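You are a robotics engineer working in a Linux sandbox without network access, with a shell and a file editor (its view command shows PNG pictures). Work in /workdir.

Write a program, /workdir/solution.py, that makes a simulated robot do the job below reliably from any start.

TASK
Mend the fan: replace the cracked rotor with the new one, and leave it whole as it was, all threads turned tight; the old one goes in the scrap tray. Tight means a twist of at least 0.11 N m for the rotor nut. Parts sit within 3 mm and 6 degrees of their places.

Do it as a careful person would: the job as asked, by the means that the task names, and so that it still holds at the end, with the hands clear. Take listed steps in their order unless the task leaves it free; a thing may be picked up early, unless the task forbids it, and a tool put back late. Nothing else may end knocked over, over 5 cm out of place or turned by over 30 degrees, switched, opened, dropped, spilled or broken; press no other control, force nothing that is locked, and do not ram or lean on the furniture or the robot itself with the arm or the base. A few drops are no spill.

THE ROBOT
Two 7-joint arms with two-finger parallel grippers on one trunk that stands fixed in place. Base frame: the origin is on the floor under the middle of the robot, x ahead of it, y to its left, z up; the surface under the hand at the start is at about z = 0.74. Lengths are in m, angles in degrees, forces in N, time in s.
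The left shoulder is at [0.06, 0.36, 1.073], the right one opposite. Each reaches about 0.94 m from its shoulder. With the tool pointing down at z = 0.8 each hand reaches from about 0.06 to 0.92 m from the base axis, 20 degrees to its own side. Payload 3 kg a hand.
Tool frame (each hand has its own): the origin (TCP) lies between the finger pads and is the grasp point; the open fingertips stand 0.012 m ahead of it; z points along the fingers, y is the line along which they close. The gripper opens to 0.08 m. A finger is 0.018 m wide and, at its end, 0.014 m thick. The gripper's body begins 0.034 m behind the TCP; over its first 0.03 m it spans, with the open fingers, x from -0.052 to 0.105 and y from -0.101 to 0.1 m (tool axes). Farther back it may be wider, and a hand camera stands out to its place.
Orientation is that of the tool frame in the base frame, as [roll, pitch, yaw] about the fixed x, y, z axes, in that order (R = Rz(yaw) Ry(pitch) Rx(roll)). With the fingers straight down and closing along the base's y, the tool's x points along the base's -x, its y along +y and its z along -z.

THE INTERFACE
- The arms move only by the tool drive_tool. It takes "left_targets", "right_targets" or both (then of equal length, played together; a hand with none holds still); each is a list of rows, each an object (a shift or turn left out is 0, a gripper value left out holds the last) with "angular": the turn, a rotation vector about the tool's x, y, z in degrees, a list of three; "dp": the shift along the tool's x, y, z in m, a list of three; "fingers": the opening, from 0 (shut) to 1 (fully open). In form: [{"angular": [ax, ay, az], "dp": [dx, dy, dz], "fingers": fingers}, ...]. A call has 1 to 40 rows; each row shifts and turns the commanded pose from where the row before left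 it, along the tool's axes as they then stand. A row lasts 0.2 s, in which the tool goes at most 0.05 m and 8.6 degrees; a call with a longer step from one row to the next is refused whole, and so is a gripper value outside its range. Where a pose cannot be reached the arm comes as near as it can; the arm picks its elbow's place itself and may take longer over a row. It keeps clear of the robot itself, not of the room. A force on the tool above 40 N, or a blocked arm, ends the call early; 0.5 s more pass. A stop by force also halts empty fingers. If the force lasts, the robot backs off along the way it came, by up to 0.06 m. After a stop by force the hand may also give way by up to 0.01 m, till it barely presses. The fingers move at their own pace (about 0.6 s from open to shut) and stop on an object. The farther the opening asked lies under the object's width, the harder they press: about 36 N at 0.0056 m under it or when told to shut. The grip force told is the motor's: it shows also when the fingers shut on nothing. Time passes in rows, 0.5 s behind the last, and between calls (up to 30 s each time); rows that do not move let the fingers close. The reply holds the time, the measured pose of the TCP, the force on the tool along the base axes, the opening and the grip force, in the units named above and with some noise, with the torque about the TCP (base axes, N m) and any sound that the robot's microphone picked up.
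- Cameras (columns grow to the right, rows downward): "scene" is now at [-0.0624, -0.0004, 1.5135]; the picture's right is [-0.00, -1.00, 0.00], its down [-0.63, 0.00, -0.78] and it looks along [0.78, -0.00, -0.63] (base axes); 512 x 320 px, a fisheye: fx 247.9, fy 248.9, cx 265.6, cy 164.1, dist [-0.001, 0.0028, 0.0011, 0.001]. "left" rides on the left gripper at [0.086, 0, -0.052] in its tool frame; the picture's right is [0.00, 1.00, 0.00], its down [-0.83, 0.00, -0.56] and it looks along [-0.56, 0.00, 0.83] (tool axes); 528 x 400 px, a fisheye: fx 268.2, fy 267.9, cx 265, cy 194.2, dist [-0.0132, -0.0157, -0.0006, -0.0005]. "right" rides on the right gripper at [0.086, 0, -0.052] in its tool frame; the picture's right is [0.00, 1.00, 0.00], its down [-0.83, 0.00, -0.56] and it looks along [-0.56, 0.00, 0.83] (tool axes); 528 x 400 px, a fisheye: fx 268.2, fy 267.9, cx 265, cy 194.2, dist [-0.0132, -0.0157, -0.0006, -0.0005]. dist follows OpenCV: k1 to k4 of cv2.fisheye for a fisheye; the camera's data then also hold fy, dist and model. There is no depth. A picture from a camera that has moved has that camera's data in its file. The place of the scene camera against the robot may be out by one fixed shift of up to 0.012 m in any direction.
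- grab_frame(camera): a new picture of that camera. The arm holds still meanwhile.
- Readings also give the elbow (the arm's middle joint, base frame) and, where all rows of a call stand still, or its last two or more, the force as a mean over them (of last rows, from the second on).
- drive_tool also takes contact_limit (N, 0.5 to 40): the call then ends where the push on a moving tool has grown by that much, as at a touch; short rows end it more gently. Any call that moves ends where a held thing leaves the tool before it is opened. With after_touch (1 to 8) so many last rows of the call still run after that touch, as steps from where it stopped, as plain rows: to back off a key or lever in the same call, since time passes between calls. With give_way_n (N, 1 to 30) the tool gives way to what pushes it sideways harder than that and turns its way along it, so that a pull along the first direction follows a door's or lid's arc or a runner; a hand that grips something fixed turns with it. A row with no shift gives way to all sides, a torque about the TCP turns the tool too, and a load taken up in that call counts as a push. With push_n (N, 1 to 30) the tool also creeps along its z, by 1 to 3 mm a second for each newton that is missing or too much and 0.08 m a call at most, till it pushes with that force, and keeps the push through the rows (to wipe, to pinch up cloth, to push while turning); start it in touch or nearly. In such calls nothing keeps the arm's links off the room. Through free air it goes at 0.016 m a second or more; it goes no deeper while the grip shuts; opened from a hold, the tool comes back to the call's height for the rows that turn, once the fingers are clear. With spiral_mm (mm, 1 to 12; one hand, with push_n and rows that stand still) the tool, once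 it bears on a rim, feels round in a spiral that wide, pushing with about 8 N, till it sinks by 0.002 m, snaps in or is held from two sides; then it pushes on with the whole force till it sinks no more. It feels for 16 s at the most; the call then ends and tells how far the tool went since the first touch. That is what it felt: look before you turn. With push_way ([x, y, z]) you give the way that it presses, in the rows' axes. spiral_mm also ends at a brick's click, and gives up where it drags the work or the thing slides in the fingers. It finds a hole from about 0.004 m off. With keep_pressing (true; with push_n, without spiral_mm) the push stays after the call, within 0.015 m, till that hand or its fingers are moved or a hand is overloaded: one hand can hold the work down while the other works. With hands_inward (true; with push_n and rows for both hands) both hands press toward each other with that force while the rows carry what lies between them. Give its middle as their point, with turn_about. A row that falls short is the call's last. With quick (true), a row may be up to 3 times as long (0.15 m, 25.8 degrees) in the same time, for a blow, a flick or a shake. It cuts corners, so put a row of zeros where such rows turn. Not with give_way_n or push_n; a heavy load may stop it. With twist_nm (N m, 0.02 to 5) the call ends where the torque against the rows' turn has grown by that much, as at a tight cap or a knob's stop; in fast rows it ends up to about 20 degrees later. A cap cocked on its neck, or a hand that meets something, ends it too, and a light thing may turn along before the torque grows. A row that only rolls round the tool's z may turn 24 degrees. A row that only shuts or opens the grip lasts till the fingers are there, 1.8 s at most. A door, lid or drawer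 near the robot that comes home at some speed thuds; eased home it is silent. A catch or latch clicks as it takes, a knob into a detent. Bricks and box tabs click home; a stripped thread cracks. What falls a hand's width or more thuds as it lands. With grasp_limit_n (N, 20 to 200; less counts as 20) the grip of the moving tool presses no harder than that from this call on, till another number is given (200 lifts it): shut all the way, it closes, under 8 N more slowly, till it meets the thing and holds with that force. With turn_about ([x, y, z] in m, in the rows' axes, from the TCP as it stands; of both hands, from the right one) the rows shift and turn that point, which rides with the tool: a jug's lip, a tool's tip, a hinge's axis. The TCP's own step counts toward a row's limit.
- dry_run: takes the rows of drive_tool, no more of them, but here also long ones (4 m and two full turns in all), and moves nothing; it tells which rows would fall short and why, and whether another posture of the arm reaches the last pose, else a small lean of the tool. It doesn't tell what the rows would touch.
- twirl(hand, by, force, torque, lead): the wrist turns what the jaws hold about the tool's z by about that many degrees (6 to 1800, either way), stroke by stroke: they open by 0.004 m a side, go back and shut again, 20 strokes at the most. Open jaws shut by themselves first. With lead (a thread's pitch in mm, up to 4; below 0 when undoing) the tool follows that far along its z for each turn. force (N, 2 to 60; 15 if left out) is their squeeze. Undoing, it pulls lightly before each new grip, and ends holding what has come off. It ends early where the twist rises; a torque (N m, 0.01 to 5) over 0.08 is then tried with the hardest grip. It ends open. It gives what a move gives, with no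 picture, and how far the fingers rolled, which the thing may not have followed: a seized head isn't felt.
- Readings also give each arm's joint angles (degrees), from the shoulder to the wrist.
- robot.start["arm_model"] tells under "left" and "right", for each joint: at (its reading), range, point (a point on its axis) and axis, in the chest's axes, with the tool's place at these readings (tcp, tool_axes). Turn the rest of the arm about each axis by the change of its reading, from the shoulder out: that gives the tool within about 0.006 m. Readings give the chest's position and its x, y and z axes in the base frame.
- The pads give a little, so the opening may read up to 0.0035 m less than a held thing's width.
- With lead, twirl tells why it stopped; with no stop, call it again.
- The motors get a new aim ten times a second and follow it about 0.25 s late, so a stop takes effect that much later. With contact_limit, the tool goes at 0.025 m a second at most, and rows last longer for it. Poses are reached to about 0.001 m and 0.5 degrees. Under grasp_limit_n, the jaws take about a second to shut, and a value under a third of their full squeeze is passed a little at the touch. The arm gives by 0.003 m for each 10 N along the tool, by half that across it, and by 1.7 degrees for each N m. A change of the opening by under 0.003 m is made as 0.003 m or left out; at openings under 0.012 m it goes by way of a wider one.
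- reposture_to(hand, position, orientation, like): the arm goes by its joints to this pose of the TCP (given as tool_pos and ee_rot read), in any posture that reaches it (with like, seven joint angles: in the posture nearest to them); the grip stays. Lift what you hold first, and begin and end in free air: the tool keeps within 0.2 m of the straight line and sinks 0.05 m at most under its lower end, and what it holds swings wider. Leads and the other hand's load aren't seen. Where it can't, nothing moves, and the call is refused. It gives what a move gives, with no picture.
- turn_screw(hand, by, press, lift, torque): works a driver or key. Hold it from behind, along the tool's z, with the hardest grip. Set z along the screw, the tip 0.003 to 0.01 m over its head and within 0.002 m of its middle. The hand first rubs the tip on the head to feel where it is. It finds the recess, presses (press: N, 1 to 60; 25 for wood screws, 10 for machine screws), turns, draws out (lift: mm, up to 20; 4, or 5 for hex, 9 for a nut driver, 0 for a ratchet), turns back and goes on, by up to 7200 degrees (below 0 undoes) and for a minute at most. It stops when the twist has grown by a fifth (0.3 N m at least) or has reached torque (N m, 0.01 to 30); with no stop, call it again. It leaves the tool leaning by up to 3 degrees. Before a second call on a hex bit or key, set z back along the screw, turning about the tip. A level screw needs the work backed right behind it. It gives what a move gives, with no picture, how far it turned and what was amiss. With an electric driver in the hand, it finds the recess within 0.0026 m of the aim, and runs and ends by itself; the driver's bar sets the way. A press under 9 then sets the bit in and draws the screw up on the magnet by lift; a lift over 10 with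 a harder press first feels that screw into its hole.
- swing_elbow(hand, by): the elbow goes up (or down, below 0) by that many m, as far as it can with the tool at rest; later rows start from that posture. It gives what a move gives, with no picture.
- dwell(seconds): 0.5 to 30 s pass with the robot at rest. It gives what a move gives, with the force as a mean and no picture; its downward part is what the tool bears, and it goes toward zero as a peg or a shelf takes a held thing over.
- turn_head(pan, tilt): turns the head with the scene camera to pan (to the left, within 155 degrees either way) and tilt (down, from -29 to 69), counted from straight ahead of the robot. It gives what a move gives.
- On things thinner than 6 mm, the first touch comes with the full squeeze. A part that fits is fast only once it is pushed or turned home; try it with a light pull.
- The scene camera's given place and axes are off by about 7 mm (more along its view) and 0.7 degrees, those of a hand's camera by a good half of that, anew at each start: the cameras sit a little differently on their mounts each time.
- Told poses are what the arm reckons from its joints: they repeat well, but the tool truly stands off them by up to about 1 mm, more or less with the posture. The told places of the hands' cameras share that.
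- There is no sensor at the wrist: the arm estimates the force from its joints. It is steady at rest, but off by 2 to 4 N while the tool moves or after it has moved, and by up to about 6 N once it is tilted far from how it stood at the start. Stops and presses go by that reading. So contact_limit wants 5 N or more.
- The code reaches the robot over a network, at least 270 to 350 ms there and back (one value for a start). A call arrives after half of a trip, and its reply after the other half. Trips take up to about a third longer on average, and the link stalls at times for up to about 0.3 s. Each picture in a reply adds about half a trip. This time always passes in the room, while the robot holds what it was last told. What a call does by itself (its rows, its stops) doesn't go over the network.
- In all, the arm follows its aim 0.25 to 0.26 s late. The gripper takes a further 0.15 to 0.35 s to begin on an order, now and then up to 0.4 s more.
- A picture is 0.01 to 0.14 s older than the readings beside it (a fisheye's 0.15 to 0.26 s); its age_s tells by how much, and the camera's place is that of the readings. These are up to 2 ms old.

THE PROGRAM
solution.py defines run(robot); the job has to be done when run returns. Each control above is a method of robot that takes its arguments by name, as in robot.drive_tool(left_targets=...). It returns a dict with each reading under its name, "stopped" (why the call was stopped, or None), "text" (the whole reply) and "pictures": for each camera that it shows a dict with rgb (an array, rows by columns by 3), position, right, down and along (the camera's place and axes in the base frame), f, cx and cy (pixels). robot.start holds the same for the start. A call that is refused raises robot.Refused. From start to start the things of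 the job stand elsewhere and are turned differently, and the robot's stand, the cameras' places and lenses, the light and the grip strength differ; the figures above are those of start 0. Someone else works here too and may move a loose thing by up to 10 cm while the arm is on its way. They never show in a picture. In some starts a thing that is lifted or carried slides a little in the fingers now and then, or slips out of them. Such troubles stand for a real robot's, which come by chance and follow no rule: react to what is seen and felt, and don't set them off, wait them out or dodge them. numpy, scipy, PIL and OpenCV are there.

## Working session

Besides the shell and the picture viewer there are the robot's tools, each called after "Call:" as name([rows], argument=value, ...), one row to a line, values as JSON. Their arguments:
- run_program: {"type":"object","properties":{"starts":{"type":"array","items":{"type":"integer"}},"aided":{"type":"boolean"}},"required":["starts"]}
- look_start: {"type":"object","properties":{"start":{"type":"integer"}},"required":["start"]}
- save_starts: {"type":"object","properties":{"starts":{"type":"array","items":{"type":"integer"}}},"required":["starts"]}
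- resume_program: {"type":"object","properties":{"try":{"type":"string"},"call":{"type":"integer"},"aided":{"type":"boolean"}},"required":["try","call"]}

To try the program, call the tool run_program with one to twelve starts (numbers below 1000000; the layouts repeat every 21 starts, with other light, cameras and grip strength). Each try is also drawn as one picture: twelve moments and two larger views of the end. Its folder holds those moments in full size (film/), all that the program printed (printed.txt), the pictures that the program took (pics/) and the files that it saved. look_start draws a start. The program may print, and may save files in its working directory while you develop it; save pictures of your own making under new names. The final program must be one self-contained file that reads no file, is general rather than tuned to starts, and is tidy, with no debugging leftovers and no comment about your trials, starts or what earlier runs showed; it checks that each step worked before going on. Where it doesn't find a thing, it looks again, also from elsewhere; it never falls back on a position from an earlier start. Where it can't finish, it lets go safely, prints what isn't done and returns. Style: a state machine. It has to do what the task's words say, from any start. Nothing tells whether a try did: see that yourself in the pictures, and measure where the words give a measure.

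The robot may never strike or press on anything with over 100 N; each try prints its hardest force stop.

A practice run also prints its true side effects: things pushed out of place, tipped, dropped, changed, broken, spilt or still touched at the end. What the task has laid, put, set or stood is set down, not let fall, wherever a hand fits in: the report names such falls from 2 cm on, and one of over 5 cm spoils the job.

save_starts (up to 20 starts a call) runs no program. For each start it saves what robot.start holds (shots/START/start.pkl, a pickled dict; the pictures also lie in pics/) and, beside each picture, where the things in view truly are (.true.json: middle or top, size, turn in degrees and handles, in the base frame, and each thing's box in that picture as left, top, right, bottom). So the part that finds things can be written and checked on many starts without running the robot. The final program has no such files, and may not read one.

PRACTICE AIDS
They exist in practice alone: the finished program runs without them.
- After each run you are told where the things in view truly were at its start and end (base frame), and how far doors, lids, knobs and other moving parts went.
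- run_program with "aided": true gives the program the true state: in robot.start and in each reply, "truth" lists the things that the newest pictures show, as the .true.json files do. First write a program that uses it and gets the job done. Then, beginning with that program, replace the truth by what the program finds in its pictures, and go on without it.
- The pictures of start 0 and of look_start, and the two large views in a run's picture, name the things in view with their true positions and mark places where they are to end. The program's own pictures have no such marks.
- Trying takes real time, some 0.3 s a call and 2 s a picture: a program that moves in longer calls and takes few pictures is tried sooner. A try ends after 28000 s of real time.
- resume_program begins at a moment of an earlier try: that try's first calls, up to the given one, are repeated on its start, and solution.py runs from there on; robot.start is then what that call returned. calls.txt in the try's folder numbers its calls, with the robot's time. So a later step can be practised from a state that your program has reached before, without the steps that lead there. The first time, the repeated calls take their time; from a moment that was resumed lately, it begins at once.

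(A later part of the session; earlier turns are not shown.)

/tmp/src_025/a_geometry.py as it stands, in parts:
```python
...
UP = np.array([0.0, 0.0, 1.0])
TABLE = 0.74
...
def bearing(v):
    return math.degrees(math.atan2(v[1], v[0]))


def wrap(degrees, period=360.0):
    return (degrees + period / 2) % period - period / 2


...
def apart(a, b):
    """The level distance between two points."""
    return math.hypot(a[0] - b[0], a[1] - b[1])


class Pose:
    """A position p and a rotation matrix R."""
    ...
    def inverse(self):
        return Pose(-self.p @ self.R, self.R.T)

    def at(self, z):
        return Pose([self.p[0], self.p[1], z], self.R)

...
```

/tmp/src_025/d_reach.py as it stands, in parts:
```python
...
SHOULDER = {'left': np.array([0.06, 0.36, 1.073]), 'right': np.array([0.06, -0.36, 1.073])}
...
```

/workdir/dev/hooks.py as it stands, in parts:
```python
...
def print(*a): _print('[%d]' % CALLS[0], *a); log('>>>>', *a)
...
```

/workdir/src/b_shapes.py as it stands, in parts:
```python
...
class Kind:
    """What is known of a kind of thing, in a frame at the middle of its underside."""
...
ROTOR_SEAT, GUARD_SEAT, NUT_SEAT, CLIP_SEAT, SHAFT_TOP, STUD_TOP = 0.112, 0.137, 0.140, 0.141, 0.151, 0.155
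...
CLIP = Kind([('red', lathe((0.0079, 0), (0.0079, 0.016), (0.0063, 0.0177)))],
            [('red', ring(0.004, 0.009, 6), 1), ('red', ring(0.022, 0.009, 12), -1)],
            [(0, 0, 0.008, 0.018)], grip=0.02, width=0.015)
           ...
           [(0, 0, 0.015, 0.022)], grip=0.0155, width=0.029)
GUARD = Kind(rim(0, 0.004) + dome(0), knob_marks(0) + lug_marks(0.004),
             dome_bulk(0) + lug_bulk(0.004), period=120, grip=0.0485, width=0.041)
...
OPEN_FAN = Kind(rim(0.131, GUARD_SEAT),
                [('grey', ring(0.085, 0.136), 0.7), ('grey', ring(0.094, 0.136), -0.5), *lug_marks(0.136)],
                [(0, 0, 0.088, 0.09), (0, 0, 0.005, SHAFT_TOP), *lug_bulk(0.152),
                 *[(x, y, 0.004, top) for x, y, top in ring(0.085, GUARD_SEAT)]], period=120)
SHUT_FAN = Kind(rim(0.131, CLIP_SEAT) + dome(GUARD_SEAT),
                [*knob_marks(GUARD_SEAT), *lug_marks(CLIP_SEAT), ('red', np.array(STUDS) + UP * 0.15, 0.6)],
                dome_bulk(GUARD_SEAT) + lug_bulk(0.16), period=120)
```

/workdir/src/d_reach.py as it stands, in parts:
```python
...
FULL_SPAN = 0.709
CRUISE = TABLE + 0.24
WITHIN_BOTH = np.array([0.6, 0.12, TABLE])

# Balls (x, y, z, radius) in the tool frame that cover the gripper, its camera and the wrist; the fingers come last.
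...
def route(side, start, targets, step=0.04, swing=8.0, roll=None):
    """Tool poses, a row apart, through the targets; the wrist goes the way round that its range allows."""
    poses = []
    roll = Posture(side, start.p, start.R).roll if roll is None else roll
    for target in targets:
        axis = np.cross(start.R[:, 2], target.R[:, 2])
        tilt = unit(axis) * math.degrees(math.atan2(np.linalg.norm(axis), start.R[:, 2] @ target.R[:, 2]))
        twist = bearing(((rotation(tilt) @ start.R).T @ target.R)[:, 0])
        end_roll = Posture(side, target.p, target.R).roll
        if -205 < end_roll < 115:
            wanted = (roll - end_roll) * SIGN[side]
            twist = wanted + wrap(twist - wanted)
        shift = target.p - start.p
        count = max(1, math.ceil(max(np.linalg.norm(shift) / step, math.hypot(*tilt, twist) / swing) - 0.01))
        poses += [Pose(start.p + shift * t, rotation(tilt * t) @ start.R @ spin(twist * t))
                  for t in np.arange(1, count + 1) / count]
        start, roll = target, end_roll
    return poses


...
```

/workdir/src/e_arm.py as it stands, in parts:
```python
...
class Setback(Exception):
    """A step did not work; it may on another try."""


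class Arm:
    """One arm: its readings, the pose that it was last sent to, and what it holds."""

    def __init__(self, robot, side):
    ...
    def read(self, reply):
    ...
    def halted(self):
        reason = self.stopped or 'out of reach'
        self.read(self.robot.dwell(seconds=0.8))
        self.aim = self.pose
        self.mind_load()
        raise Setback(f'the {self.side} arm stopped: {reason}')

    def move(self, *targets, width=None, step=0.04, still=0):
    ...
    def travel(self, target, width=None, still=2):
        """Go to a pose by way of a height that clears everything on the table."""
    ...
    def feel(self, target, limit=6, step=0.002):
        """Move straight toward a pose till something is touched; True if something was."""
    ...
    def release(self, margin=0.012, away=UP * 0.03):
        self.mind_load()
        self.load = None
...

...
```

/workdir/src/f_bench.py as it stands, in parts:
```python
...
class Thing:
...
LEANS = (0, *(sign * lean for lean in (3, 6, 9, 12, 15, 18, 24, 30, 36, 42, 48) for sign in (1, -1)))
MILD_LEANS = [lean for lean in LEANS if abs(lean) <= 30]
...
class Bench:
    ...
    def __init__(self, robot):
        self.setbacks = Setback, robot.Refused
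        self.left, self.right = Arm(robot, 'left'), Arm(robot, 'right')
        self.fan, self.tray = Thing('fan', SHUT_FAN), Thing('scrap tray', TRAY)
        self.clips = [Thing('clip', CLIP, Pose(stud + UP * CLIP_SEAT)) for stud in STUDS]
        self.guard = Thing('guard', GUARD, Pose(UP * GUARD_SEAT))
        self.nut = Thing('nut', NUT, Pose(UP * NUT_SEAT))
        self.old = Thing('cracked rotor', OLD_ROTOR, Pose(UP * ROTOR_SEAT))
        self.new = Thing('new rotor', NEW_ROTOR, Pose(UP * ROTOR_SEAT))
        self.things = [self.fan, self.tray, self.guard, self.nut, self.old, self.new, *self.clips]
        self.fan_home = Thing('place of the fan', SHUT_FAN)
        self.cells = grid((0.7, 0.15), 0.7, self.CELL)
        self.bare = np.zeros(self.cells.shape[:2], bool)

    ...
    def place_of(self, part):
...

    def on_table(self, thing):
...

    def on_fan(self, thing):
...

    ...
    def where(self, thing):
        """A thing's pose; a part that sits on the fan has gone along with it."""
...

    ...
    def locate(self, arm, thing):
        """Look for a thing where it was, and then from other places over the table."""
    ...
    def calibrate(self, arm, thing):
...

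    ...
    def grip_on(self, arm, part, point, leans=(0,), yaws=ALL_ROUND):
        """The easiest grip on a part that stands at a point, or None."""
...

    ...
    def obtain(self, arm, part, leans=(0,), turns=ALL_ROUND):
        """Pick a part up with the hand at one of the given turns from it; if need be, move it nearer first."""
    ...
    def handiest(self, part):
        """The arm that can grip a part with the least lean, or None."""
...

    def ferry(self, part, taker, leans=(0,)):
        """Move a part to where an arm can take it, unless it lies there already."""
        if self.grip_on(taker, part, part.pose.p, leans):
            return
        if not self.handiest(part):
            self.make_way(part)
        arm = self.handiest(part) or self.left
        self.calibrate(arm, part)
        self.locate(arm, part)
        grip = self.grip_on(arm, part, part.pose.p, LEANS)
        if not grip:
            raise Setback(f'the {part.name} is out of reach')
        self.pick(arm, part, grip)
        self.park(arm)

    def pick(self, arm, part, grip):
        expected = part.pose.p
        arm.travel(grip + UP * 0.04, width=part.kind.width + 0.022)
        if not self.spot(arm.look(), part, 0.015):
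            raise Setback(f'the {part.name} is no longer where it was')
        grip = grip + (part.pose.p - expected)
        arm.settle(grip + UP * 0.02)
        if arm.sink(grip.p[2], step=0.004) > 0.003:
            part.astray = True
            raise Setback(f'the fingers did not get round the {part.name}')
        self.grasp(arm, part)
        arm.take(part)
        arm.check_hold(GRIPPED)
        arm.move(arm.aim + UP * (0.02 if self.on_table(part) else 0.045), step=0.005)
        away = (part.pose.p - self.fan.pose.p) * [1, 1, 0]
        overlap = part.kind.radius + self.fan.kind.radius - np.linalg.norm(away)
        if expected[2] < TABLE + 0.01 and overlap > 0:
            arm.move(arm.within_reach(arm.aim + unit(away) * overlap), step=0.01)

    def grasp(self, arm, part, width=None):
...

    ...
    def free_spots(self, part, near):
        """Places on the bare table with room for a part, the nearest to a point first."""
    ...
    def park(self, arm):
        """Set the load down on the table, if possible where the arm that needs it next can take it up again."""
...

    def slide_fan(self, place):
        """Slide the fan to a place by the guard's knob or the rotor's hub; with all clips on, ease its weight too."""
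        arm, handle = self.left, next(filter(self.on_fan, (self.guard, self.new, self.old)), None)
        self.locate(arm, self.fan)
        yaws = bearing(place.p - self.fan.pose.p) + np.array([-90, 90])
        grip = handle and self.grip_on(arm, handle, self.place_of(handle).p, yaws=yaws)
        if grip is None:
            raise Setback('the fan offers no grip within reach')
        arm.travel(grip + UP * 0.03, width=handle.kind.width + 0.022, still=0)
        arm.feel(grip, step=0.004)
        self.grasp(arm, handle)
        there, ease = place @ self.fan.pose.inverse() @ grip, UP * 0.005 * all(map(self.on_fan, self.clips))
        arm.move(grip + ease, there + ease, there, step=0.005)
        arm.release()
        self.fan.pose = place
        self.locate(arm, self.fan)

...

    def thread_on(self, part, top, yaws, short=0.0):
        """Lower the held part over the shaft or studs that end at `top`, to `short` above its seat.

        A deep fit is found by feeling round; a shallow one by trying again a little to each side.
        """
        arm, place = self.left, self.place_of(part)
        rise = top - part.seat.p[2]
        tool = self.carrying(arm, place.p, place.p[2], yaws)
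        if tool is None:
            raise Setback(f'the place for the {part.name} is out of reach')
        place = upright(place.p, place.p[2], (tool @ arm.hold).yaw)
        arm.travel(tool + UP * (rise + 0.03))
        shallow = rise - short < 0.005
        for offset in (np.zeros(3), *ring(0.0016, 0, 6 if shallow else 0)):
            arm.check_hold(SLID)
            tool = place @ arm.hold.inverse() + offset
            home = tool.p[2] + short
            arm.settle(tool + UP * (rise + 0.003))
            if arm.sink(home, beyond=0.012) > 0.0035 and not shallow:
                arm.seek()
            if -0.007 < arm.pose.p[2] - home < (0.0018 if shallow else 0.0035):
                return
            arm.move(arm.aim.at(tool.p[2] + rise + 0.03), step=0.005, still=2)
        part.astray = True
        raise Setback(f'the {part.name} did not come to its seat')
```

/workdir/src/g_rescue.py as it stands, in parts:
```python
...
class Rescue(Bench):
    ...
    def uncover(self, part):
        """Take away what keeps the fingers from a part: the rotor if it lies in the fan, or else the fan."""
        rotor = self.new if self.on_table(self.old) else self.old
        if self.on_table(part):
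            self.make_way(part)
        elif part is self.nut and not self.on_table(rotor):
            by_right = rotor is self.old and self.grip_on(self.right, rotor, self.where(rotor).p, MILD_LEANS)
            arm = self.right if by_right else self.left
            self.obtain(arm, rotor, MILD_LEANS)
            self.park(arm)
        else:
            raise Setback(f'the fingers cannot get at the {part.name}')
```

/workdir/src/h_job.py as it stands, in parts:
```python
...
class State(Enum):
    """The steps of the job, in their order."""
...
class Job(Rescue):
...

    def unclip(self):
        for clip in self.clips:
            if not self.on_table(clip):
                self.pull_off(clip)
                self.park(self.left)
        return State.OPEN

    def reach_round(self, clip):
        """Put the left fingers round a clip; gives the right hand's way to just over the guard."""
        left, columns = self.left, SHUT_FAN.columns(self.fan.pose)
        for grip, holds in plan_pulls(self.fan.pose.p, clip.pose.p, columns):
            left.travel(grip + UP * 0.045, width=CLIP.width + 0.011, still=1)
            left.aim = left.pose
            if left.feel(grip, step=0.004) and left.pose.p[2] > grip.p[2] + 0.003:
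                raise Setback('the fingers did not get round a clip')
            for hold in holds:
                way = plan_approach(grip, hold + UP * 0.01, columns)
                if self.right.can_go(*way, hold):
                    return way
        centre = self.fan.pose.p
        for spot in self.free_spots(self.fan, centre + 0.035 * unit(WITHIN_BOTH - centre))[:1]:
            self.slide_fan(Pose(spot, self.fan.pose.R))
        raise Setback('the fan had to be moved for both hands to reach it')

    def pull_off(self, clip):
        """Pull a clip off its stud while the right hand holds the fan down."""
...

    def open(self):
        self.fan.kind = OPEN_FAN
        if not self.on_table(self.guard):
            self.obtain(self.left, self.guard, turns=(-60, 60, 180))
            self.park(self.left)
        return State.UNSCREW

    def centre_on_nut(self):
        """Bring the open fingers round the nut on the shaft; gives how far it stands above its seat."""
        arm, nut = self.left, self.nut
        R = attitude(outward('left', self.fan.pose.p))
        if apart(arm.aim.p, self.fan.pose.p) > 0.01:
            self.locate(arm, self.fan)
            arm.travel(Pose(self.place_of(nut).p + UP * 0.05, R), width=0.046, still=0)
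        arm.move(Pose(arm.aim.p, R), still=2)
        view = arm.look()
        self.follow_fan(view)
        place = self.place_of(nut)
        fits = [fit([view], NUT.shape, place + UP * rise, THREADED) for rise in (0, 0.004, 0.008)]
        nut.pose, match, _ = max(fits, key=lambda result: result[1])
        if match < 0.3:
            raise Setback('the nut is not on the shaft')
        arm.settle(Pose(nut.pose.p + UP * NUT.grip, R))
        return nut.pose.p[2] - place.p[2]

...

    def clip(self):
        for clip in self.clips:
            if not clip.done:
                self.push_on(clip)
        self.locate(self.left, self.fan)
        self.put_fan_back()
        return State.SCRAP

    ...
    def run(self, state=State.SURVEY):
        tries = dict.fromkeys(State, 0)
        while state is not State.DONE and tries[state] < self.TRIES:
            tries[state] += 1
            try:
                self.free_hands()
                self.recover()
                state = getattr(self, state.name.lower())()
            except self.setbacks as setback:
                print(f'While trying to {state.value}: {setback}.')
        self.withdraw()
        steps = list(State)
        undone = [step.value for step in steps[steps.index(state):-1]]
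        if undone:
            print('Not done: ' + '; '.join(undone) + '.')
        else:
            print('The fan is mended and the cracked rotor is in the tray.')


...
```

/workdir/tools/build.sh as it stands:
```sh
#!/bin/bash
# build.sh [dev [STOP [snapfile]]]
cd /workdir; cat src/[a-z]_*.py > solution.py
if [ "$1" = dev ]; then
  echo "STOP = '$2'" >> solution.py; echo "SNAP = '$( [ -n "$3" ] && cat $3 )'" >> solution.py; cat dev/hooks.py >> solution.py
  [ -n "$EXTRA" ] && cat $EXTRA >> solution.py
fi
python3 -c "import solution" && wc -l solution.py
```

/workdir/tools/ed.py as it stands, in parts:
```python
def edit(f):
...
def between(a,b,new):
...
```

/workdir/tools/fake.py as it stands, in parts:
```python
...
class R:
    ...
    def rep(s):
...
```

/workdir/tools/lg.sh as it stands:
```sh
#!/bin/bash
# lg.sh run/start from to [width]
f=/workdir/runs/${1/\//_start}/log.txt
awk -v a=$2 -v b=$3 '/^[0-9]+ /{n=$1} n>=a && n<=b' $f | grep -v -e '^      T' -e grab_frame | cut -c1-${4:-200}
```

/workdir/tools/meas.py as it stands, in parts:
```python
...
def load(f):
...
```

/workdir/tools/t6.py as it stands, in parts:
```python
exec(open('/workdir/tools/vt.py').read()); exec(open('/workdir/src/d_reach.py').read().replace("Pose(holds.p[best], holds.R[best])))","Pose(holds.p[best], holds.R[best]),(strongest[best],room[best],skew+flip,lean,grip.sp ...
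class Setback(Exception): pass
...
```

```bash
cd /workdir && tools/build.sh; tools/lg.sh 027/11 441 506 210 | grep -v -e 'look_at' | sed 's/push_on\.//; s/stopped in row/row/' | head -70; echo; awk '/^[0-9]+ /{n=$1} /^      T/ && (n==405||n==445||n==447||n==449||n==455||n==457||n==489||n==496||n==499||n==501||n==507) {print n, $0}' runs/027_start11/log.txt | cut -c1-420
```

```text
1614 solution.py
      spot clip True [0.6161 0.1995 0.74  ] yaw -0.3 tilt 0.0 q 0.75
>>>> While trying to press the clips home: the clip is out of reach.
==== STATE CLIP
      spot fan True [0.7144 0.1614 0.74  ] yaw 1.2 tilt 0.0 q 0.92
      spot clip True [0.6151 0.1997 0.74  ] yaw -0.4 tilt 0.0 q 0.81
      spot fan True [0.7143 0.1614 0.74  ] yaw 1.2 tilt 0.0 q 0.93
448 1387.8 L slide_fan.travel.move [0.7145,0.1609,0.9557] [-179.9,-0.3,-113.9] [0.1,0.8,0.6] Mz -0.06 o 0.0628 g 0.1 
449 1390.2 L make_way.slide_fan.feel [0.7143,0.1608,0.9252] [-180.0,-0.3,-113.9] [-0.4,-0.1,0.6] Mz -0.03 o 0.0628 g 0.0 
450 1392.2 L slide_fan.grasp.jaws [0.7144,0.161,0.9253] [-180.0,-0.3,-113.9] [-0.7,0.2,0.2] Mz -0.06 o 0.0409 g 42.1 
451 1394.7 L make_way.slide_fan.move [0.7373,0.154,0.9323] [177.9,-0.3,-114.1] [-12.5,10.1,13.8] Mz -0.18 o 0.0413 g 42.0 
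452 1397.0 L slide_fan.release.jaws [0.7365,0.1562,0.9318] [177.7,-0.3,-114.1] [-4.8,3.3,-0.4] Mz 0.0 o 0.0537 g 2.2 
453 1398.4 L slide_fan.release.move [0.7403,0.1496,0.955] [179.9,-0.2,-114.1] [-0.4,1.2,0.0] Mz 0.04 o 0.0533 g 0.1 
      spot fan False [0.74 0.15 0.74] yaw 1.2 tilt 0.0 q 0.22
      spot fan False [0.74 0.15 0.74] yaw 1.2 tilt 0.0 q 0.24
      spot fan True [0.7187 0.1602 0.74  ] yaw -1.2 tilt 0.0 q 0.56
      spot fan False [0.7187 0.1602 0.74  ] yaw -1.2 tilt 0.0 q 0.46
      spot fan False [0.7187 0.1602 0.74  ] yaw -1.2 tilt 0.0 q 0.46
      spot fan True [0.7185 0.1606 0.74  ] yaw 1.3 tilt 0.0 q 0.66
      spot fan False [0.7185 0.1606 0.74  ] yaw 1.3 tilt 0.0 q 0.44
      spot fan False [0.7185 0.1606 0.74  ] yaw 1.3 tilt 0.0 q 0.44
      spot fan True [0.7195 0.1584 0.74  ] yaw 0.1 tilt 0.0 q 0.62
      spot fan False [0.7195 0.1584 0.74  ] yaw 0.1 tilt 0.0 q 0.46
      spot fan False [0.7195 0.1584 0.74  ] yaw 0.1 tilt 0.0 q 0.46
      spot fan True [0.7176 0.1604 0.74  ] yaw -0.1 tilt 0.0 q 0.86
      spot fan False [0.7176 0.1604 0.74  ] yaw -0.1 tilt 0.0 q 0.45
      spot fan False [0.7176 0.1604 0.74  ] yaw -0.1 tilt 0.0 q 0.45
>>>> While trying to press the clips home: the fan is not to be seen.
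==== STATE CLIP
      spot fan False [0.7176 0.1604 0.74  ] yaw -0.1 tilt 0.0 q 0.49
      spot fan False [0.7176 0.1604 0.74  ] yaw -0.1 tilt 0.0 q 0.48
      spot fan True [0.7188 0.1602 0.74  ] yaw -1.2 tilt 0.0 q 0.56
      spot fan False [0.7188 0.1602 0.74  ] yaw -1.2 tilt 0.0 q 0.49
      spot fan False [0.7188 0.1602 0.74  ] yaw -1.2 tilt 0.0 q 0.49
      spot fan True [0.7435 0.1694 0.74  ] yaw -14.4 tilt 0.0 q 0.65
      spot fan True [0.7403 0.1696 0.74  ] yaw -12.9 tilt 0.0 q 0.54
      spot clip True [0.6147 0.1994 0.74  ] yaw -0.4 tilt 0.0 q 0.75
      spot fan True [0.7402 0.1694 0.74  ] yaw -12.9 tilt 0.0 q 0.51
486 1460.2 L slide_fan.travel.move [0.7401,0.1692,0.9556] [-179.9,0.2,91.5] [-0.6,0.6,0.2] Mz 0.05 o 0.063 g 0.1 
487 1462.8 L make_way.slide_fan.feel [0.7408,0.1692,0.9327] [179.9,0.2,91.6] [0.2,1.8,1.1] Mz -0.08 o 0.0631 g 0.1 TOUCH
488 1464.8 L slide_fan.grasp.jaws [0.74,0.1696,0.933] [179.8,0.1,91.5] [0.3,1.3,2.2] Mz -0.05 o 0.0406 g 42.3 
489 1467.1 L make_way.slide_fan.move [0.7582,0.1717,0.9248] [-179.5,-0.1,90.9] [-6.4,5.9,1.6] Mz -0.28 o 0.0406 g 42.1 
490 1469.3 L slide_fan.release.jaws [0.7577,0.1731,0.9241] [-179.4,0.0,90.7] [-1.4,1.4,-1.2] Mz 0.07 o 0.0526 g 0.0 
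491 1470.7 L slide_fan.release.move [0.7601,0.1701,0.9551] [-179.9,0.0,91.7] [0.2,1.3,-0.5] Mz -0.07 o 0.0526 g 0.0 
      spot fan True [0.7579 0.1691 0.74  ] yaw -13.6 tilt 0.0 q 0.91
      spot clip True [0.6151 0.2001 0.74  ] yaw -0.5 tilt 0.0 q 1.00
496 1481.5 L pick.travel.move [0.6153,0.1985,0.8922] [-179.6,29.7,-150.0] [-3.8,-0.7,2.9] Mz -0.06 o 0.0368 g 0.0 row 13 (left hand): the force on the tool passed its limit at 129 N (the readings are
497 1483.1 R travel.move.halted [0.5005,-0.4205,1.0395] [-179.9,0.3,-179.7] [2.7,-0.7,1.4] Mz 0.09 o 0.049 g 0.1 
>>>> While trying to press the clips home: the left arm stopped: row 13 (left hand): the force on the tool passed its limit at 129 N (the readings are from after the stop); the commanded pose is now 
==== STATE CLIP
      spot fan True [0.7577 0.169  0.74  ] yaw -13.6 tilt 0.0 q 0.89
      spot clip True [0.6145 0.1994 0.74  ] yaw -0.6 tilt 0.0 q 0.56
      spot clip True [0.6152 0.1995 0.74  ] yaw -0.1 tilt 0.0 q 0.88
504 1495.7 L pick.travel.move [0.6159,0.1986,0.8923] [180.0,29.9,-150.2] [0.6,-0.3,0.1] Mz 0.17 o 0.0366 g 0.0 row 13 (left hand): the force on the tool passed its limit at 147 N (the readings are fr
505 1497.4 R travel.move.halted [0.5006,-0.4202,1.0395] [-179.9,0.3,-179.6] [0.2,0.8,1.7] Mz 0.16 o 0.049 g 0.0 
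>>>> While trying to press the clips home: the left arm stopped: row 13 (left hand): the force on the tool passed its limit at 147 N (the readings are from after the stop); the commanded pose is now 
==== STATE CLIP

405       T new rotor [0.703,0.174,0.866] 149.0 0; fan guard [0.696,0.17,0.901] -93.0 0; rotor nut [0.709,0.17,0.891] -19.0 0; uard clip [0.78,0.392,0.749] -75.0 0; uard clip [0.754,0.081,0.89] -75.0 0; uard clip [0.615,0.2,0.749] -46.0 0; ked rotor [0.848,-0.253,0.758] -165.0 0;  desk fan [0.699,0.17,0.816] -93.0 0
445       T new rotor [0.707,0.164,0.866] 152.0 0; fan guard [0.703,0.162,0.901] -89.0 0; rotor nut [0.714,0.162,0.891] -15.0 0; uard clip [0.78,0.392,0.749] -75.0 0; uard clip [0.689,0.074,0.748] 55.0 87; uard clip [0.615,0.2,0.749] -46.0 0; ked rotor [0.848,-0.253,0.758] -165.0 0;  desk fan [0.703,0.161,0.816] -89.0 0
447       T new rotor [0.707,0.164,0.866] 152.0 0; fan guard [0.703,0.162,0.901] -89.0 0; rotor nut [0.714,0.162,0.891] -15.0 0; uard clip [0.78,0.392,0.749] -75.0 0; uard clip [0.689,0.074,0.748] 55.0 87; uard clip [0.615,0.2,0.749] -46.0 0; ked rotor [0.848,-0.253,0.758] -165.0 0;  desk fan [0.703,0.161,0.816] -89.0 0
455       T new rotor [0.711,0.165,0.866] 151.0 0; fan guard [0.727,0.17,0.907] -103.0 6; rotor nut [0.718,0.161,0.891] -16.0 0; uard clip [0.78,0.392,0.749] -75.0 0; uard clip [0.689,0.074,0.748] 55.0 87; uard clip [0.615,0.2,0.749] -46.0 0; ked rotor [0.848,-0.253,0.758] -165.0 0;  desk fan [0.707,0.161,0.816] -90.0 0
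457       T new rotor [0.711,0.165,0.866] 151.0 0; fan guard [0.727,0.17,0.907] -103.0 6; rotor nut [0.718,0.161,0.891] -16.0 0; uard clip [0.78,0.392,0.749] -75.0 0; uard clip [0.615,0.2,0.749] -46.0 0; ked rotor [0.848,-0.253,0.758] -165.0 0;  desk fan [0.707,0.161,0.816] -90.0 0
499       T new rotor [0.702,0.142,0.866] 170.0 0; fan guard [0.746,0.172,0.901] -104.0 0; rotor nut [0.71,0.141,0.891] 2.0 0; uard clip [0.78,0.392,0.749] -75.0 0; uard clip [0.679,0.052,0.748] -114.0 88; uard clip [0.615,0.2,0.749] -46.0 0; ked rotor [0.848,-0.253,0.758] -165.0 0;  desk fan [0.7,0.138,0.816] -71.0 0
501       T new rotor [0.702,0.142,0.866] 170.0 0; fan guard [0.746,0.172,0.901] -104.0 0; rotor nut [0.71,0.141,0.891] 2.0 0; uard clip [0.78,0.392,0.749] -75.0 0; uard clip [0.679,0.052,0.748] -114.0 88; uard clip [0.615,0.2,0.749] -46.0 0; ked rotor [0.848,-0.253,0.758] -165.0 0;  desk fan [0.7,0.138,0.816] -71.0 0
507       T new rotor [0.702,0.142,0.866] 171.0 0; fan guard [0.746,0.172,0.901] -104.0 0; rotor nut [0.71,0.141,0.891] 2.0 0; uard clip [0.78,0.392,0.749] -75.0 0; uard clip [0.679,0.052,0.748] -114.0 88; uard clip [0.615,0.2,0.749] -46.0 0; ked rotor [0.848,-0.253,0.758] -165.0 0;  desk fan [0.7,0.138,0.816] -71.0 0
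```

```bash
cd /workdir && python3 tools/pic.py 4 0.7 $(awk '$1>=441 && $1<=507 && $4=="grab_frame" {print "027/11:"$1}' runs/027_start11/calls.txt | awk 'NR<=6 || NR>=13' | head -16) >/dev/null
```

```text
(no output)
```

View /workdir/view/a.png

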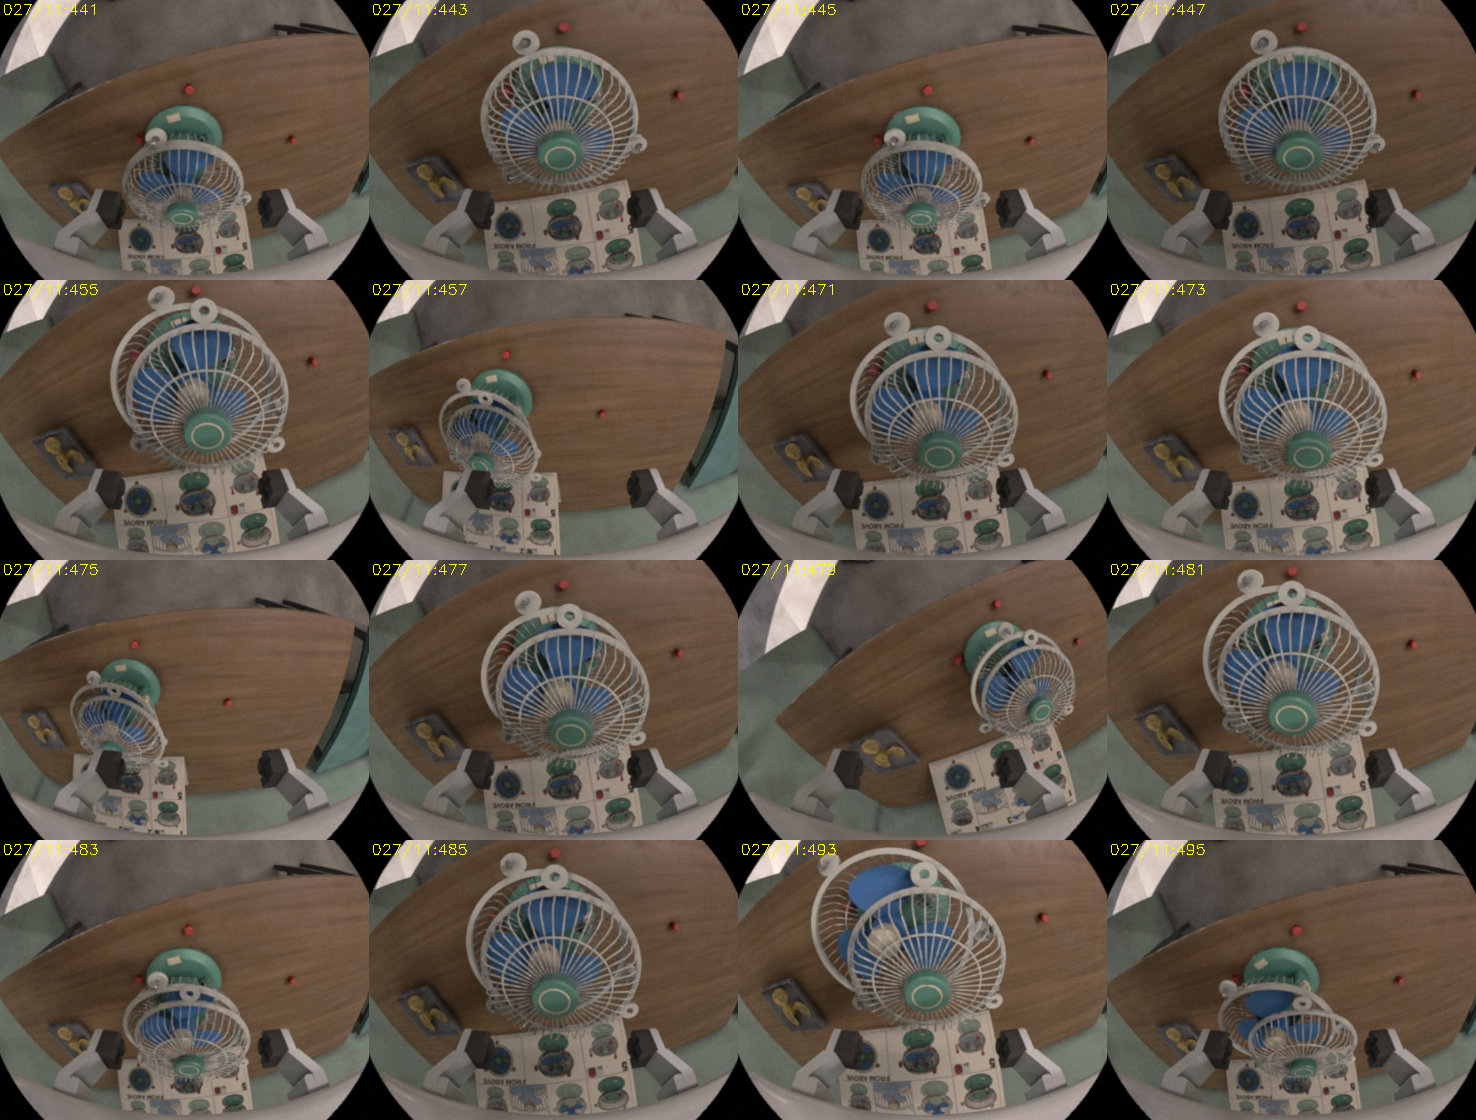

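```bash
cd /workdir && for s in 0 1 13 6 8 11 4; do echo "== $s"; grep -E 'slide_fan\.move' runs/027_start$s/log.txt | sed 's/[a-z_]*\.slide_fan.move//' | cut -c1-130 | head -7; done; grep -E "^(239|240) " runs/027_start1/log.txt | cut -c1-150; cat shots/0/pics/000_scene.true.json | python3 -c "
import json,sys
d=json.load(sys.stdin); d=d if isinstance(d,list) else d.get('things',d)
for t in d:
    if 'fan' in t['name']: print({k:v for k,v in t.items() if k in ('name','size','centre')})"; cat tools/fake.py | head -70
```

```text
== 0
280 882.7 L  [0.7109,0.2202,0.8843] [-179.4,0.1,179.7] [0.1,-9.8,2.8] Mz -0.14 o 0.0371 g 35.5 
294 909.8 L  [0.7184,0.1493,0.8897] [179.7,0.2,-172.1] [-12.6,0.8,14.9] Mz 0.05 o 0.0367 g 36.5 
469 1375.3 L  [0.7086,0.151,0.9265] [179.9,0.0,-157.5] [1.1,0.2,-0.4] Mz -0.07 o 0.041 g 35.3 
== 1
225 703.9 L  [0.6811,0.1083,0.8863] [179.6,0.3,79.8] [-1.5,-10.2,8.0] Mz -0.06 o 0.0363 g 31.5 
239 732.5 L  [0.7274,0.0872,0.897] [-176.3,0.9,84.0] [-5.3,1.1,1.6] Mz -0.12 o 0.0377 g 32.1 stopped in row 13 (left hand): the fo
240 734.1 R slide_fan.move.halted [0.4971,-0.4196,1.0371] [179.7,0.3,179.8] [-0.8,0.5,0.2] Mz 0.05 o 0.0492 g 0.1 
252 758.4 L  [0.7384,0.1095,0.8838] [-179.6,-0.1,91.9] [-9.7,2.5,4.9] Mz -0.13 o 0.0374 g 31.8 
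432 1242.2 L  [0.7592,0.101,0.9259] [180.0,0.0,17.6] [0.6,-1.7,2.0] Mz 0.02 o 0.0407 g 31.8 
== 13
200 601.9 L  [0.8047,0.3272,0.888] [-179.7,-0.2,149.8] [-10.8,-0.2,15.7] Mz -0.03 o 0.0384 g 37.1 
214 626.6 L  [0.7827,0.2787,0.8859] [178.9,0.5,-177.0] [3.3,14.0,9.9] Mz -0.16 o 0.0363 g 37.8 
230 653.0 L  [0.7833,0.2779,0.885] [178.8,0.5,157.8] [3.6,13.3,9.0] Mz -0.2 o 0.0365 g 37.2 
246 681.4 L  [0.7831,0.2782,0.8842] [178.9,0.3,158.9] [4.4,10.5,8.0] Mz -0.16 o 0.0361 g 37.3 
262 708.9 L  [0.7834,0.2779,0.8842] [179.1,0.2,159.2] [3.8,11.0,5.5] Mz -0.11 o 0.0361 g 37.6 
278 735.7 L  [0.7832,0.2776,0.8842] [178.9,0.4,160.6] [6.9,11.3,8.4] Mz -0.11 o 0.0363 g 36.9 
294 763.1 L  [0.7812,0.2729,0.8807] [179.7,-0.3,160.6] [4.1,5.0,0.6] Mz -0.19 o 0.0369 g 36.8 
== 6
268 892.0 L  [0.7803,0.2028,0.9283] [-178.9,0.1,170.0] [-1.7,-8.5,2.6] Mz -0.02 o 0.0412 g 44.5 
324 990.7 L  [0.7626,0.1549,0.9287] [179.7,0.2,157.6] [2.1,7.0,6.0] Mz -0.3 o 0.0408 g 43.6 
454 1217.2 L  [0.7613,0.1015,0.9284] [179.3,0.1,-173.0] [-6.0,7.2,4.7] Mz 0.0 o 0.0408 g 43.7 
== 8
280 915.8 L  [0.7079,0.1794,0.8838] [-179.1,0.2,179.7] [-0.9,-9.0,2.4] Mz 0.04 o 0.0371 g 33.0 
394 1113.7 L  [0.7093,0.1541,0.9269] [179.0,-0.1,-174.5] [-5.7,8.6,1.8] Mz 0.17 o 0.0409 g 32.9 
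== 11
401 1299.9 L  [0.6933,0.1715,0.9297] [-179.4,0.1,-110.2] [4.5,-1.5,3.8] Mz -0.19 o 0.0411 g 42.4 
415 1327.3 L  [0.7383,0.1539,0.9354] [177.7,0.0,-121.5] [-13.4,10.9,20.0] Mz -0.15 o 0.0412 g 41.7 
435 1364.4 L  [0.7399,0.136,0.9378] [177.5,0.1,-143.8] [-12.3,12.1,22.4] Mz -0.01 o 0.0411 g 41.8 
451 1394.7 L  [0.7373,0.154,0.9323] [177.9,-0.3,-114.1] [-12.5,10.1,13.8] Mz -0.18 o 0.0413 g 42.0 
489 1467.1 L  [0.7582,0.1717,0.9248] [-179.5,-0.1,90.9] [-6.4,5.9,1.6] Mz -0.28 o 0.0406 g 42.1 
535 1553.6 L  [0.7599,0.1536,0.9289] [178.8,-0.3,-158.9] [-5.5,8.3,7.7] Mz -0.31 o 0.0411 g 41.5 
== 4
21 54.5 L  [0.7005,0.3652,0.9284] [-179.4,-0.2,-176.0] [-4.3,-6.4,8.0] Mz -0.11 o 0.0409 g 35.1 
46 112.2 L  [0.7103,0.2518,0.9259] [180.0,0.1,-174.7] [-5.0,4.8,0.3] Mz 0.01 o 0.0409 g 35.0 
239 732.5 L make_way.slide_fan.move [0.7274,0.0872,0.897] [-176.3,0.9,84.0] [-5.3,1.1,1.6] Mz -0.12 o 0.0377 g 32.1 stopped in row 13 (left hand): the
240 734.1 R slide_fan.move.halted [0.4971,-0.4196,1.0371] [179.7,0.3,179.8] [-0.8,0.5,0.2] Mz 0.05 o 0.0492 g 0.1 
{'name': 'front fan guard', 'centre': [0.699, 0.15, 0.901], 'size': [0.195, 0.199, 0.047]}
{'name': 'little desk fan', 'centre': [0.699, 0.15, 0.816], 'size': [0.192, 0.197, 0.152]}
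# flow/planning smoke test with perfect senses: fake.py start...
import sys,json,pickle,time,traceback; sys.path.insert(0,'/workdir')
import solution as S
from solution import *
class R:
    class Refused(Exception): pass
    def __init__(s,n):
        s.start=pickle.load(open(f'/workdir/shots/{n}/start.pkl','rb')); s.n=0; s.rows=0
        s.P={k:Pose(s.start[k+'_tool_pos'],Rotation.from_euler('xyz',s.start[k+'_ee_rot'],degrees=True).as_matrix()) for k in SIGN}; s.o={k:0.08 for k in SIGN}
    def rep(s):
        d={'text':'snap'}
        for k,P in s.P.items():
            d.update({k+'_tool_pos':P.p,k+'_ee_rot':Rotation.from_matrix(P.R).as_euler('xyz',degrees=True),k+'_force':[0,0,0],k+'_moment':[0,0,.5*any(f.name=='move' for f in traceback.extract_stack()[-5:])],k+'_opening':s.o[k],k+'_grasp_force':0,k+'_joint angles':[0]*6+[float(Posture(k,P.p,P.R).roll)]})
        return d
    def drive_tool(s,**kw):
        s.n+=1
        for k in SIGN:
            bad=0
            for r in kw.get(k+'_targets',[]):
                s.rows+=1
                assert np.linalg.norm(r.get('dp',0))<=0.05 and np.linalg.norm(r.get('angular',0))<=8.6,r
                s.P[k]=s.P[k]@Pose(r.get('dp',[0,0,0]),rotation(r.get('angular',[0,0,0])))
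                if 'fingers' in r: assert 0<=r['fingers']<=1; s.o[k]=r['fingers']*0.08
                p=Posture(k,s.P[k].p,s.P[k].R)
                if not p.reachable(): bad=(s.P[k].p.round(3),*[round(float(x),3) for x in (p.span,p.bend,p.twist,p.roll)])
            if bad and (s.__dict__.setdefault('m',[]).append(0) or len(s.m)<4): print('   unreachable',k,bad,[f.name for f in traceback.extract_stack()[-7:-2]])
        return s.rep()
    def dry_run(s,**k): return {'text':''}
    def dwell(s,**k): return s.rep()
    def twirl(s,by,**k):
        s.o['left']=0.029 if by<0 else 0.037
        return {**s.rep(),'stopped':'come off' if by<0 else 'twist'}
def spot(s,view,t,r,z=None):
    if t.pose is None: t.pose=upright(TRUE[t.name],TABLE)
    return True
def grasp(s,arm,part,w=None): arm.robot.o[arm.side]=arm.opening=w or part.kind.width
def sink(s,z,beyond=0,limit=6,step=0): s.move(s.aim.at(z)); return 0
_sd=Bench.set_down
def sd(s,arm,tool,tilt=0):
    p=arm.load; _sd(s,arm,tool,tilt); print('  ',arm.side[0],p.name,(p.pose.p-s.fan_home.pose.p)[:2].round(2),tilt or '',end=';')
Bench.spot=spot; Bench.grasp=grasp; Arm.sink=sink; Bench.set_down=sd
Arm.look=lambda s:None; Bench.note_bare_table=lambda s,v:None; Arm.check_hold=lambda a,v=0:a.mind_load()
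Arm.bear_down=lambda s,t,f,stride:s.move(t)
S.fit=lambda v,sh,p,sl,m=None,reaches=0:(p,1,m)
def make(n):
    global TRUE
    T={t['name']:t['centre'] for c in ('scene','right','left') for t in json.load(open(f'/workdir/shots/{n}/pics/000_{c}.true.json'))['things'] if 'centre' in t}
    f=np.array(T['little desk fan'])+(0.011,0,0) if 'little desk fan' in T else np.array(T['scrap tray'])-(0.095,-0.4,0); TRUE={'fan':f,'scrap tray':f+(0.095,-0.4,0),'new rotor':T['new rotor']}
    r=R(n); j=Job(r); d=j.cells-TRUE['fan']
    j.bare=(d[...,0]>-0.21)&(d[...,0]<0.3)&(d[...,1]<0.57)&(d[...,1]>-0.65)
    return r,j
if __name__=='__main__':
  for n in sys.argv[1:]:
    r,j=make(n); t=time.time(); print(n,TRUE['fan'][:2].round(2),TRUE['new rotor']); j.run(); print('   calls',r.n,'rows',r.rows,'cpu %.0f'%(time.time()-t))
```

```bash
cd /workdir && python3 - <<'E'
exec(open('tools/ed.py').read())
edit('src/b_shapes.py')
rep('''GUARD = Kind(''','''SHAFT = Kind([], [], [(0, 0, 0.005, SHAFT_TOP - ROTOR_SEAT)], grip=0.029, width=0.008)
GUARD = Kind(''')

edit('src/d_reach.py')
rep('''CRUISE = TABLE + 0.24
''','''CRUISE = TABLE + 0.24
DESCENT = 0.01  # the most that a hand goes down in one row, so that a stop by force comes in time
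''')
rep('''        count = max(1, math.ceil(max(np.linalg.norm(shift) / step, math.hypot(*tilt, twist) / swing) - 0.01))
''','''        needed = max(1, np.linalg.norm(shift) / step, -shift[2] / DESCENT, math.hypot(*tilt, twist) / swing)
        count = math.ceil(needed - 0.01)
''')

edit('src/e_arm.py')
rep('''    """A step did not work; it may on another try."""
''','''    """A step did not work; it may on another try."""


class Knock(Setback):
    """An arm ran into something."""
''')
rep('''        raise Setback(f'the {self.side} arm stopped: {reason}')''','''        raise (Knock if 'force' in reason else Setback)(f'the {self.side} arm stopped: {reason}')''')

job=open('src/h_job.py').read()
pull=job[job.index("    def reach_round("):job.index("    def open(self)")]
pull=pull.replace('''            self.slide_fan(Pose(spot, self.fan.pose.R))
        raise Setback('the fan had to be moved for both hands to reach it')''','''            self.carry_fan(Pose(spot, self.fan.pose.R))
        raise Setback('the fan stood too far off for both hands')''')
edit('src/h_job.py')
between("    def unclip(self):","    def centre_on_nut(",'''    def unclip(self):
        for clip in filter(self.on_fan, self.clips):
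            self.take_off(clip)
        return State.OPEN

    def open(self):
        if self.on_fan(self.guard):
            self.take_off(self.guard)
        return State.UNSCREW

''')
rep('''            self.locate(arm, self.fan)
            self.obtain(arm, self.guard, turns=(-60, 60))
''','''            self.locate(arm, self.fan)
            self.clear_round_fan()
            self.obtain(arm, self.guard, turns=(-60, 60))
''')
rep('''    def clip(self):
        for clip in self.clips:''','''    def clip(self):
        if self.on_table(self.guard):
            return State.CLOSE
        for clip in self.clips:''')
rep('''                print(f'While trying to {state.value}: {setback}.')
''','''                print(f'While trying to {state.value}: {setback}.')
                tries[state] += 2 * isinstance(setback, Knock)
''')

edit('src/f_bench.py')
rep('''        self.fan_home = Thing('place of the fan', SHUT_FAN)
''','''        self.shaft = Thing('shaft', SHAFT, Pose(UP * ROTOR_SEAT))
        self.fan_home = Thing('place of the fan', SHUT_FAN)
''')
between("    def ferry(","    def pick(",'''    def ferry(self, part, taker, leans=(0,)):
        """Move a part to where an arm can take it, unless it lies there already."""
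        if not self.grip_on(taker, part, part.pose.p, leans):
            self.shift(part)

    def shift(self, part):
        """Pick a part off the table with whichever arm can, and park it anew."""
        if not self.handiest(part):
            self.make_way(part)
        arm = self.handiest(part) or self.left
        self.calibrate(arm, part)
        self.locate(arm, part)
        grip = self.grip_on(arm, part, part.pose.p, LEANS)
        if not grip:
            raise Setback(f'the {part.name} is out of reach')
        self.pick(arm, part, grip)
        self.park(arm)

''')
between("    def slide_fan(","    def thread_on(",pull+'''    def take_off(self, part):
        """Take a clip, the guard or a rotor off the fan, and park it."""
        arm, part.done = self.left, False
        if part.kind is CLIP:
            self.pull_off(part)
        elif part is self.guard:
            self.fan.kind = OPEN_FAN
            self.obtain(arm, part, turns=(-60, 60, 180))
        else:
            if part is self.old and self.grip_on(self.right, part, self.where(part).p, MILD_LEANS):
                arm = self.right
            self.obtain(arm, part, MILD_LEANS)
        self.park(arm)

    def topmost(self):
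        return next(filter(self.on_fan, (*self.clips, self.guard, self.nut, self.new, self.old)), self.shaft)

    def fan_handle(self):
        """The part by which the fan can be lifted, or None while something sits loosely on it."""
        if all(map(self.on_fan, self.clips)):
            return self.guard
        return self.topmost() if self.topmost() in (self.nut, self.shaft) else None

    def carry_fan(self, place):
        """Lift the fan just clear of the table and set it down at a place; pushed from above, it would tip."""
        arm, handle = self.left, self.fan_handle()
        self.locate(arm, self.fan)
        yaws = bearing(place.p - self.fan.pose.p) + np.array([-90, 90])
        grip = handle and self.grip_on(arm, handle, self.place_of(handle).p, yaws=yaws)
        if grip is None:
            raise Setback('the fan offers no firm grip')
        arm.travel(grip + UP * 0.03, width=handle.kind.width + 0.022, still=0)
        arm.feel(grip, step=0.004)
        self.grasp(arm, handle)
        there = place @ self.fan.pose.inverse() @ grip
        arm.move(grip + UP * 0.009, step=0.002)
        arm.move(there + UP * 0.009, step=0.005)
        arm.move(there, step=0.002)
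        arm.release()
        self.fan.pose = place
        self.locate(arm, self.fan)

    def place_aside(self, part):
        """The nearest place for the fan at which it does not keep the left hand from a part."""
        here = self.fan.pose
        for spot in self.free_spots(self.fan, here.p)[:250]:
            self.fan.pose = here + (spot - here.p) * 0.8
            grip = self.grip_on(self.left, part, part.pose.at(TABLE).p, LEANS)
            self.fan.pose = here
            if grip and apart(spot, SHOULDER['left']) < 0.76 and apart(spot, here.p) > 0.02:
                return Pose(spot, here.R)
        raise Setback(f'the {part.name} is out of reach')

    def make_way(self, part):
        """Move the fan aside, so that a part behind it or under it can be reached."""
        place, loose = self.place_aside(part), not self.fan_handle()
        while not self.fan_handle():
            self.take_off(self.topmost())
            place = self.place_aside(part)
        self.carry_fan(place)
        if loose:
            raise Setback(f'loose parts had to come off, to move the fan away from the {part.name}')

    def clear_round_fan(self):
        """Take away what lies too close to the fan or on its place, and put the fan back there."""
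        for part in filter(self.on_table, (self.guard, self.old, *self.clips)):
            distance = min(apart(part.pose.p, fan.pose.p) for fan in (self.fan, self.fan_home))
            if distance < part.kind.radius + self.fan.kind.radius + 0.005:
                self.shift(part)
        self.put_fan_back()

    def put_fan_back(self):
        home, now = self.fan_home.pose, self.fan.pose
        if home and self.fan_handle() and (apart(home.p, now.p) > 0.02 or abs(wrap(home.yaw - now.yaw)) > 12):
            self.carry_fan(home)

''')

edit('src/g_rescue.py')
between("        rotor = self.new if self.on_table(self.old)","        else:\n            raise Setback(f'the fingers cannot",'''        if self.on_table(part):
            self.make_way(part)
        elif self.topmost() in (self.old, self.new):
            self.take_off(self.topmost())
''')
E
grep -n "slide_fan\|put_fan_back\|ferry" src/*.py; tools/build.sh; sed -i 's/^S.fit=lambda.*/&\nS.find_mount=lambda v,k,p:(p,1,Pose())/; s/def dry_run(s,\*\*k): return/def dry_run(s,**k): print("dry",len(k["right_targets"]),end=" "); return/' tools/fake.py;  timeout 500 python3 tools/fake.py 0 4 6 11 15 2>&1 | cut -c1-330 | tail -20
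```

```text
src/f_bench.py:160:            self.ferry(part, arm, leans)
src/f_bench.py:168:    def ferry(self, part, taker, leans=(0,)):
src/f_bench.py:386:        self.put_fan_back()
src/f_bench.py:388:    def put_fan_back(self):
src/h_job.py:43:        self.ferry(self.new, self.left)
src/h_job.py:44:        self.put_fan_back()
src/h_job.py:160:        self.put_fan_back()
src/h_job.py:171:            self.put_fan_back()
src/h_job.py:214:            self.ferry(old, arm, self.tray_leans())
src/h_job.py:223:        for step in (self.free_hands, self.put_fan_back, lambda: self.use(self.left), lambda: self.use(self.right)):
1664 solution.py
0 [0.71 0.15] [0.751, -0.03, 0.754]
   r new rotor [-0.11 -0.22] ;dry 22    l clip [-0.03  0.24] ;dry 20    l clip [-0.09  0.24] ;dry 26    l clip [-0.03  0.3 ] ;   l guard [-0.05  0.44] ;   l nut [-0.09  0.3 ] ;   r cracked rotor [ 0.1 -0.4] ;The fan is mended and the cracked rotor is in the tray.
   calls 187 rows 1680 cpu 13
4 [0.71 0.25] [0.896, 0.136, 0.754]
   l new rotor [-0.09 -0.18] ;dry 24    l clip [-0.05  0.26] ;dry 25    l clip [-0.03  0.2 ] ;dry 28    l clip [0.01 0.26] ;   l guard [-0.05  0.44] ;   l nut [-0.11  0.26] ;   l cracked rotor [-0.11 -0.34] ;   r cracked rotor [ 0.09 -0.4 ] ;The fan is mended and the cracked rotor is in the tray.
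   calls 213 rows 1863 cpu 12
6 [0.76 0.1 ] [0.695, -0.092, 0.754]
dry 31    l clip [-0.04  0.25] ;dry 22    l clip [0.02 0.25] ;dry 26    l clip [-0.04  0.19] ;   l guard [-0.04  0.43] ;   l nut [-0.1   0.25] ;   r cracked rotor [ 0.09 -0.4 ] ;The fan is mended and the cracked rotor is in the tray.
   calls 180 rows 1753 cpu 12
11 [0.76 0.15] [0.804, -0.042, 0.754]
   r new rotor [-0.12 -0.22] ;dry 29    l clip [-0.04  0.24] ;dry 20    l clip [-0.04  0.3 ] ;dry 26    l clip [0.02 0.24] ;   l guard [-0.04  0.44] ;   l nut [-0.1   0.24] ;   r cracked rotor [ 0.1 -0.4] ;The fan is mended and the cracked rotor is in the tray.
   calls 187 rows 1708 cpu 12
15 [0.76 0.2 ] [0.716, -0.016, 0.754]
dry 23    l clip [-0.04  0.25] ;dry 22    l clip [0.02 0.25] ;dry 26    l clip [-0.04  0.19] ;   l guard [-0.04  0.43] ;   l nut [-0.1   0.25] ;   l cracked rotor [-0.12 -0.37] ;   r cracked rotor [ 0.09 -0.4 ] ;The fan is mended and the cracked rotor is in the tray.
   calls 186 rows 1658 cpu 10
```

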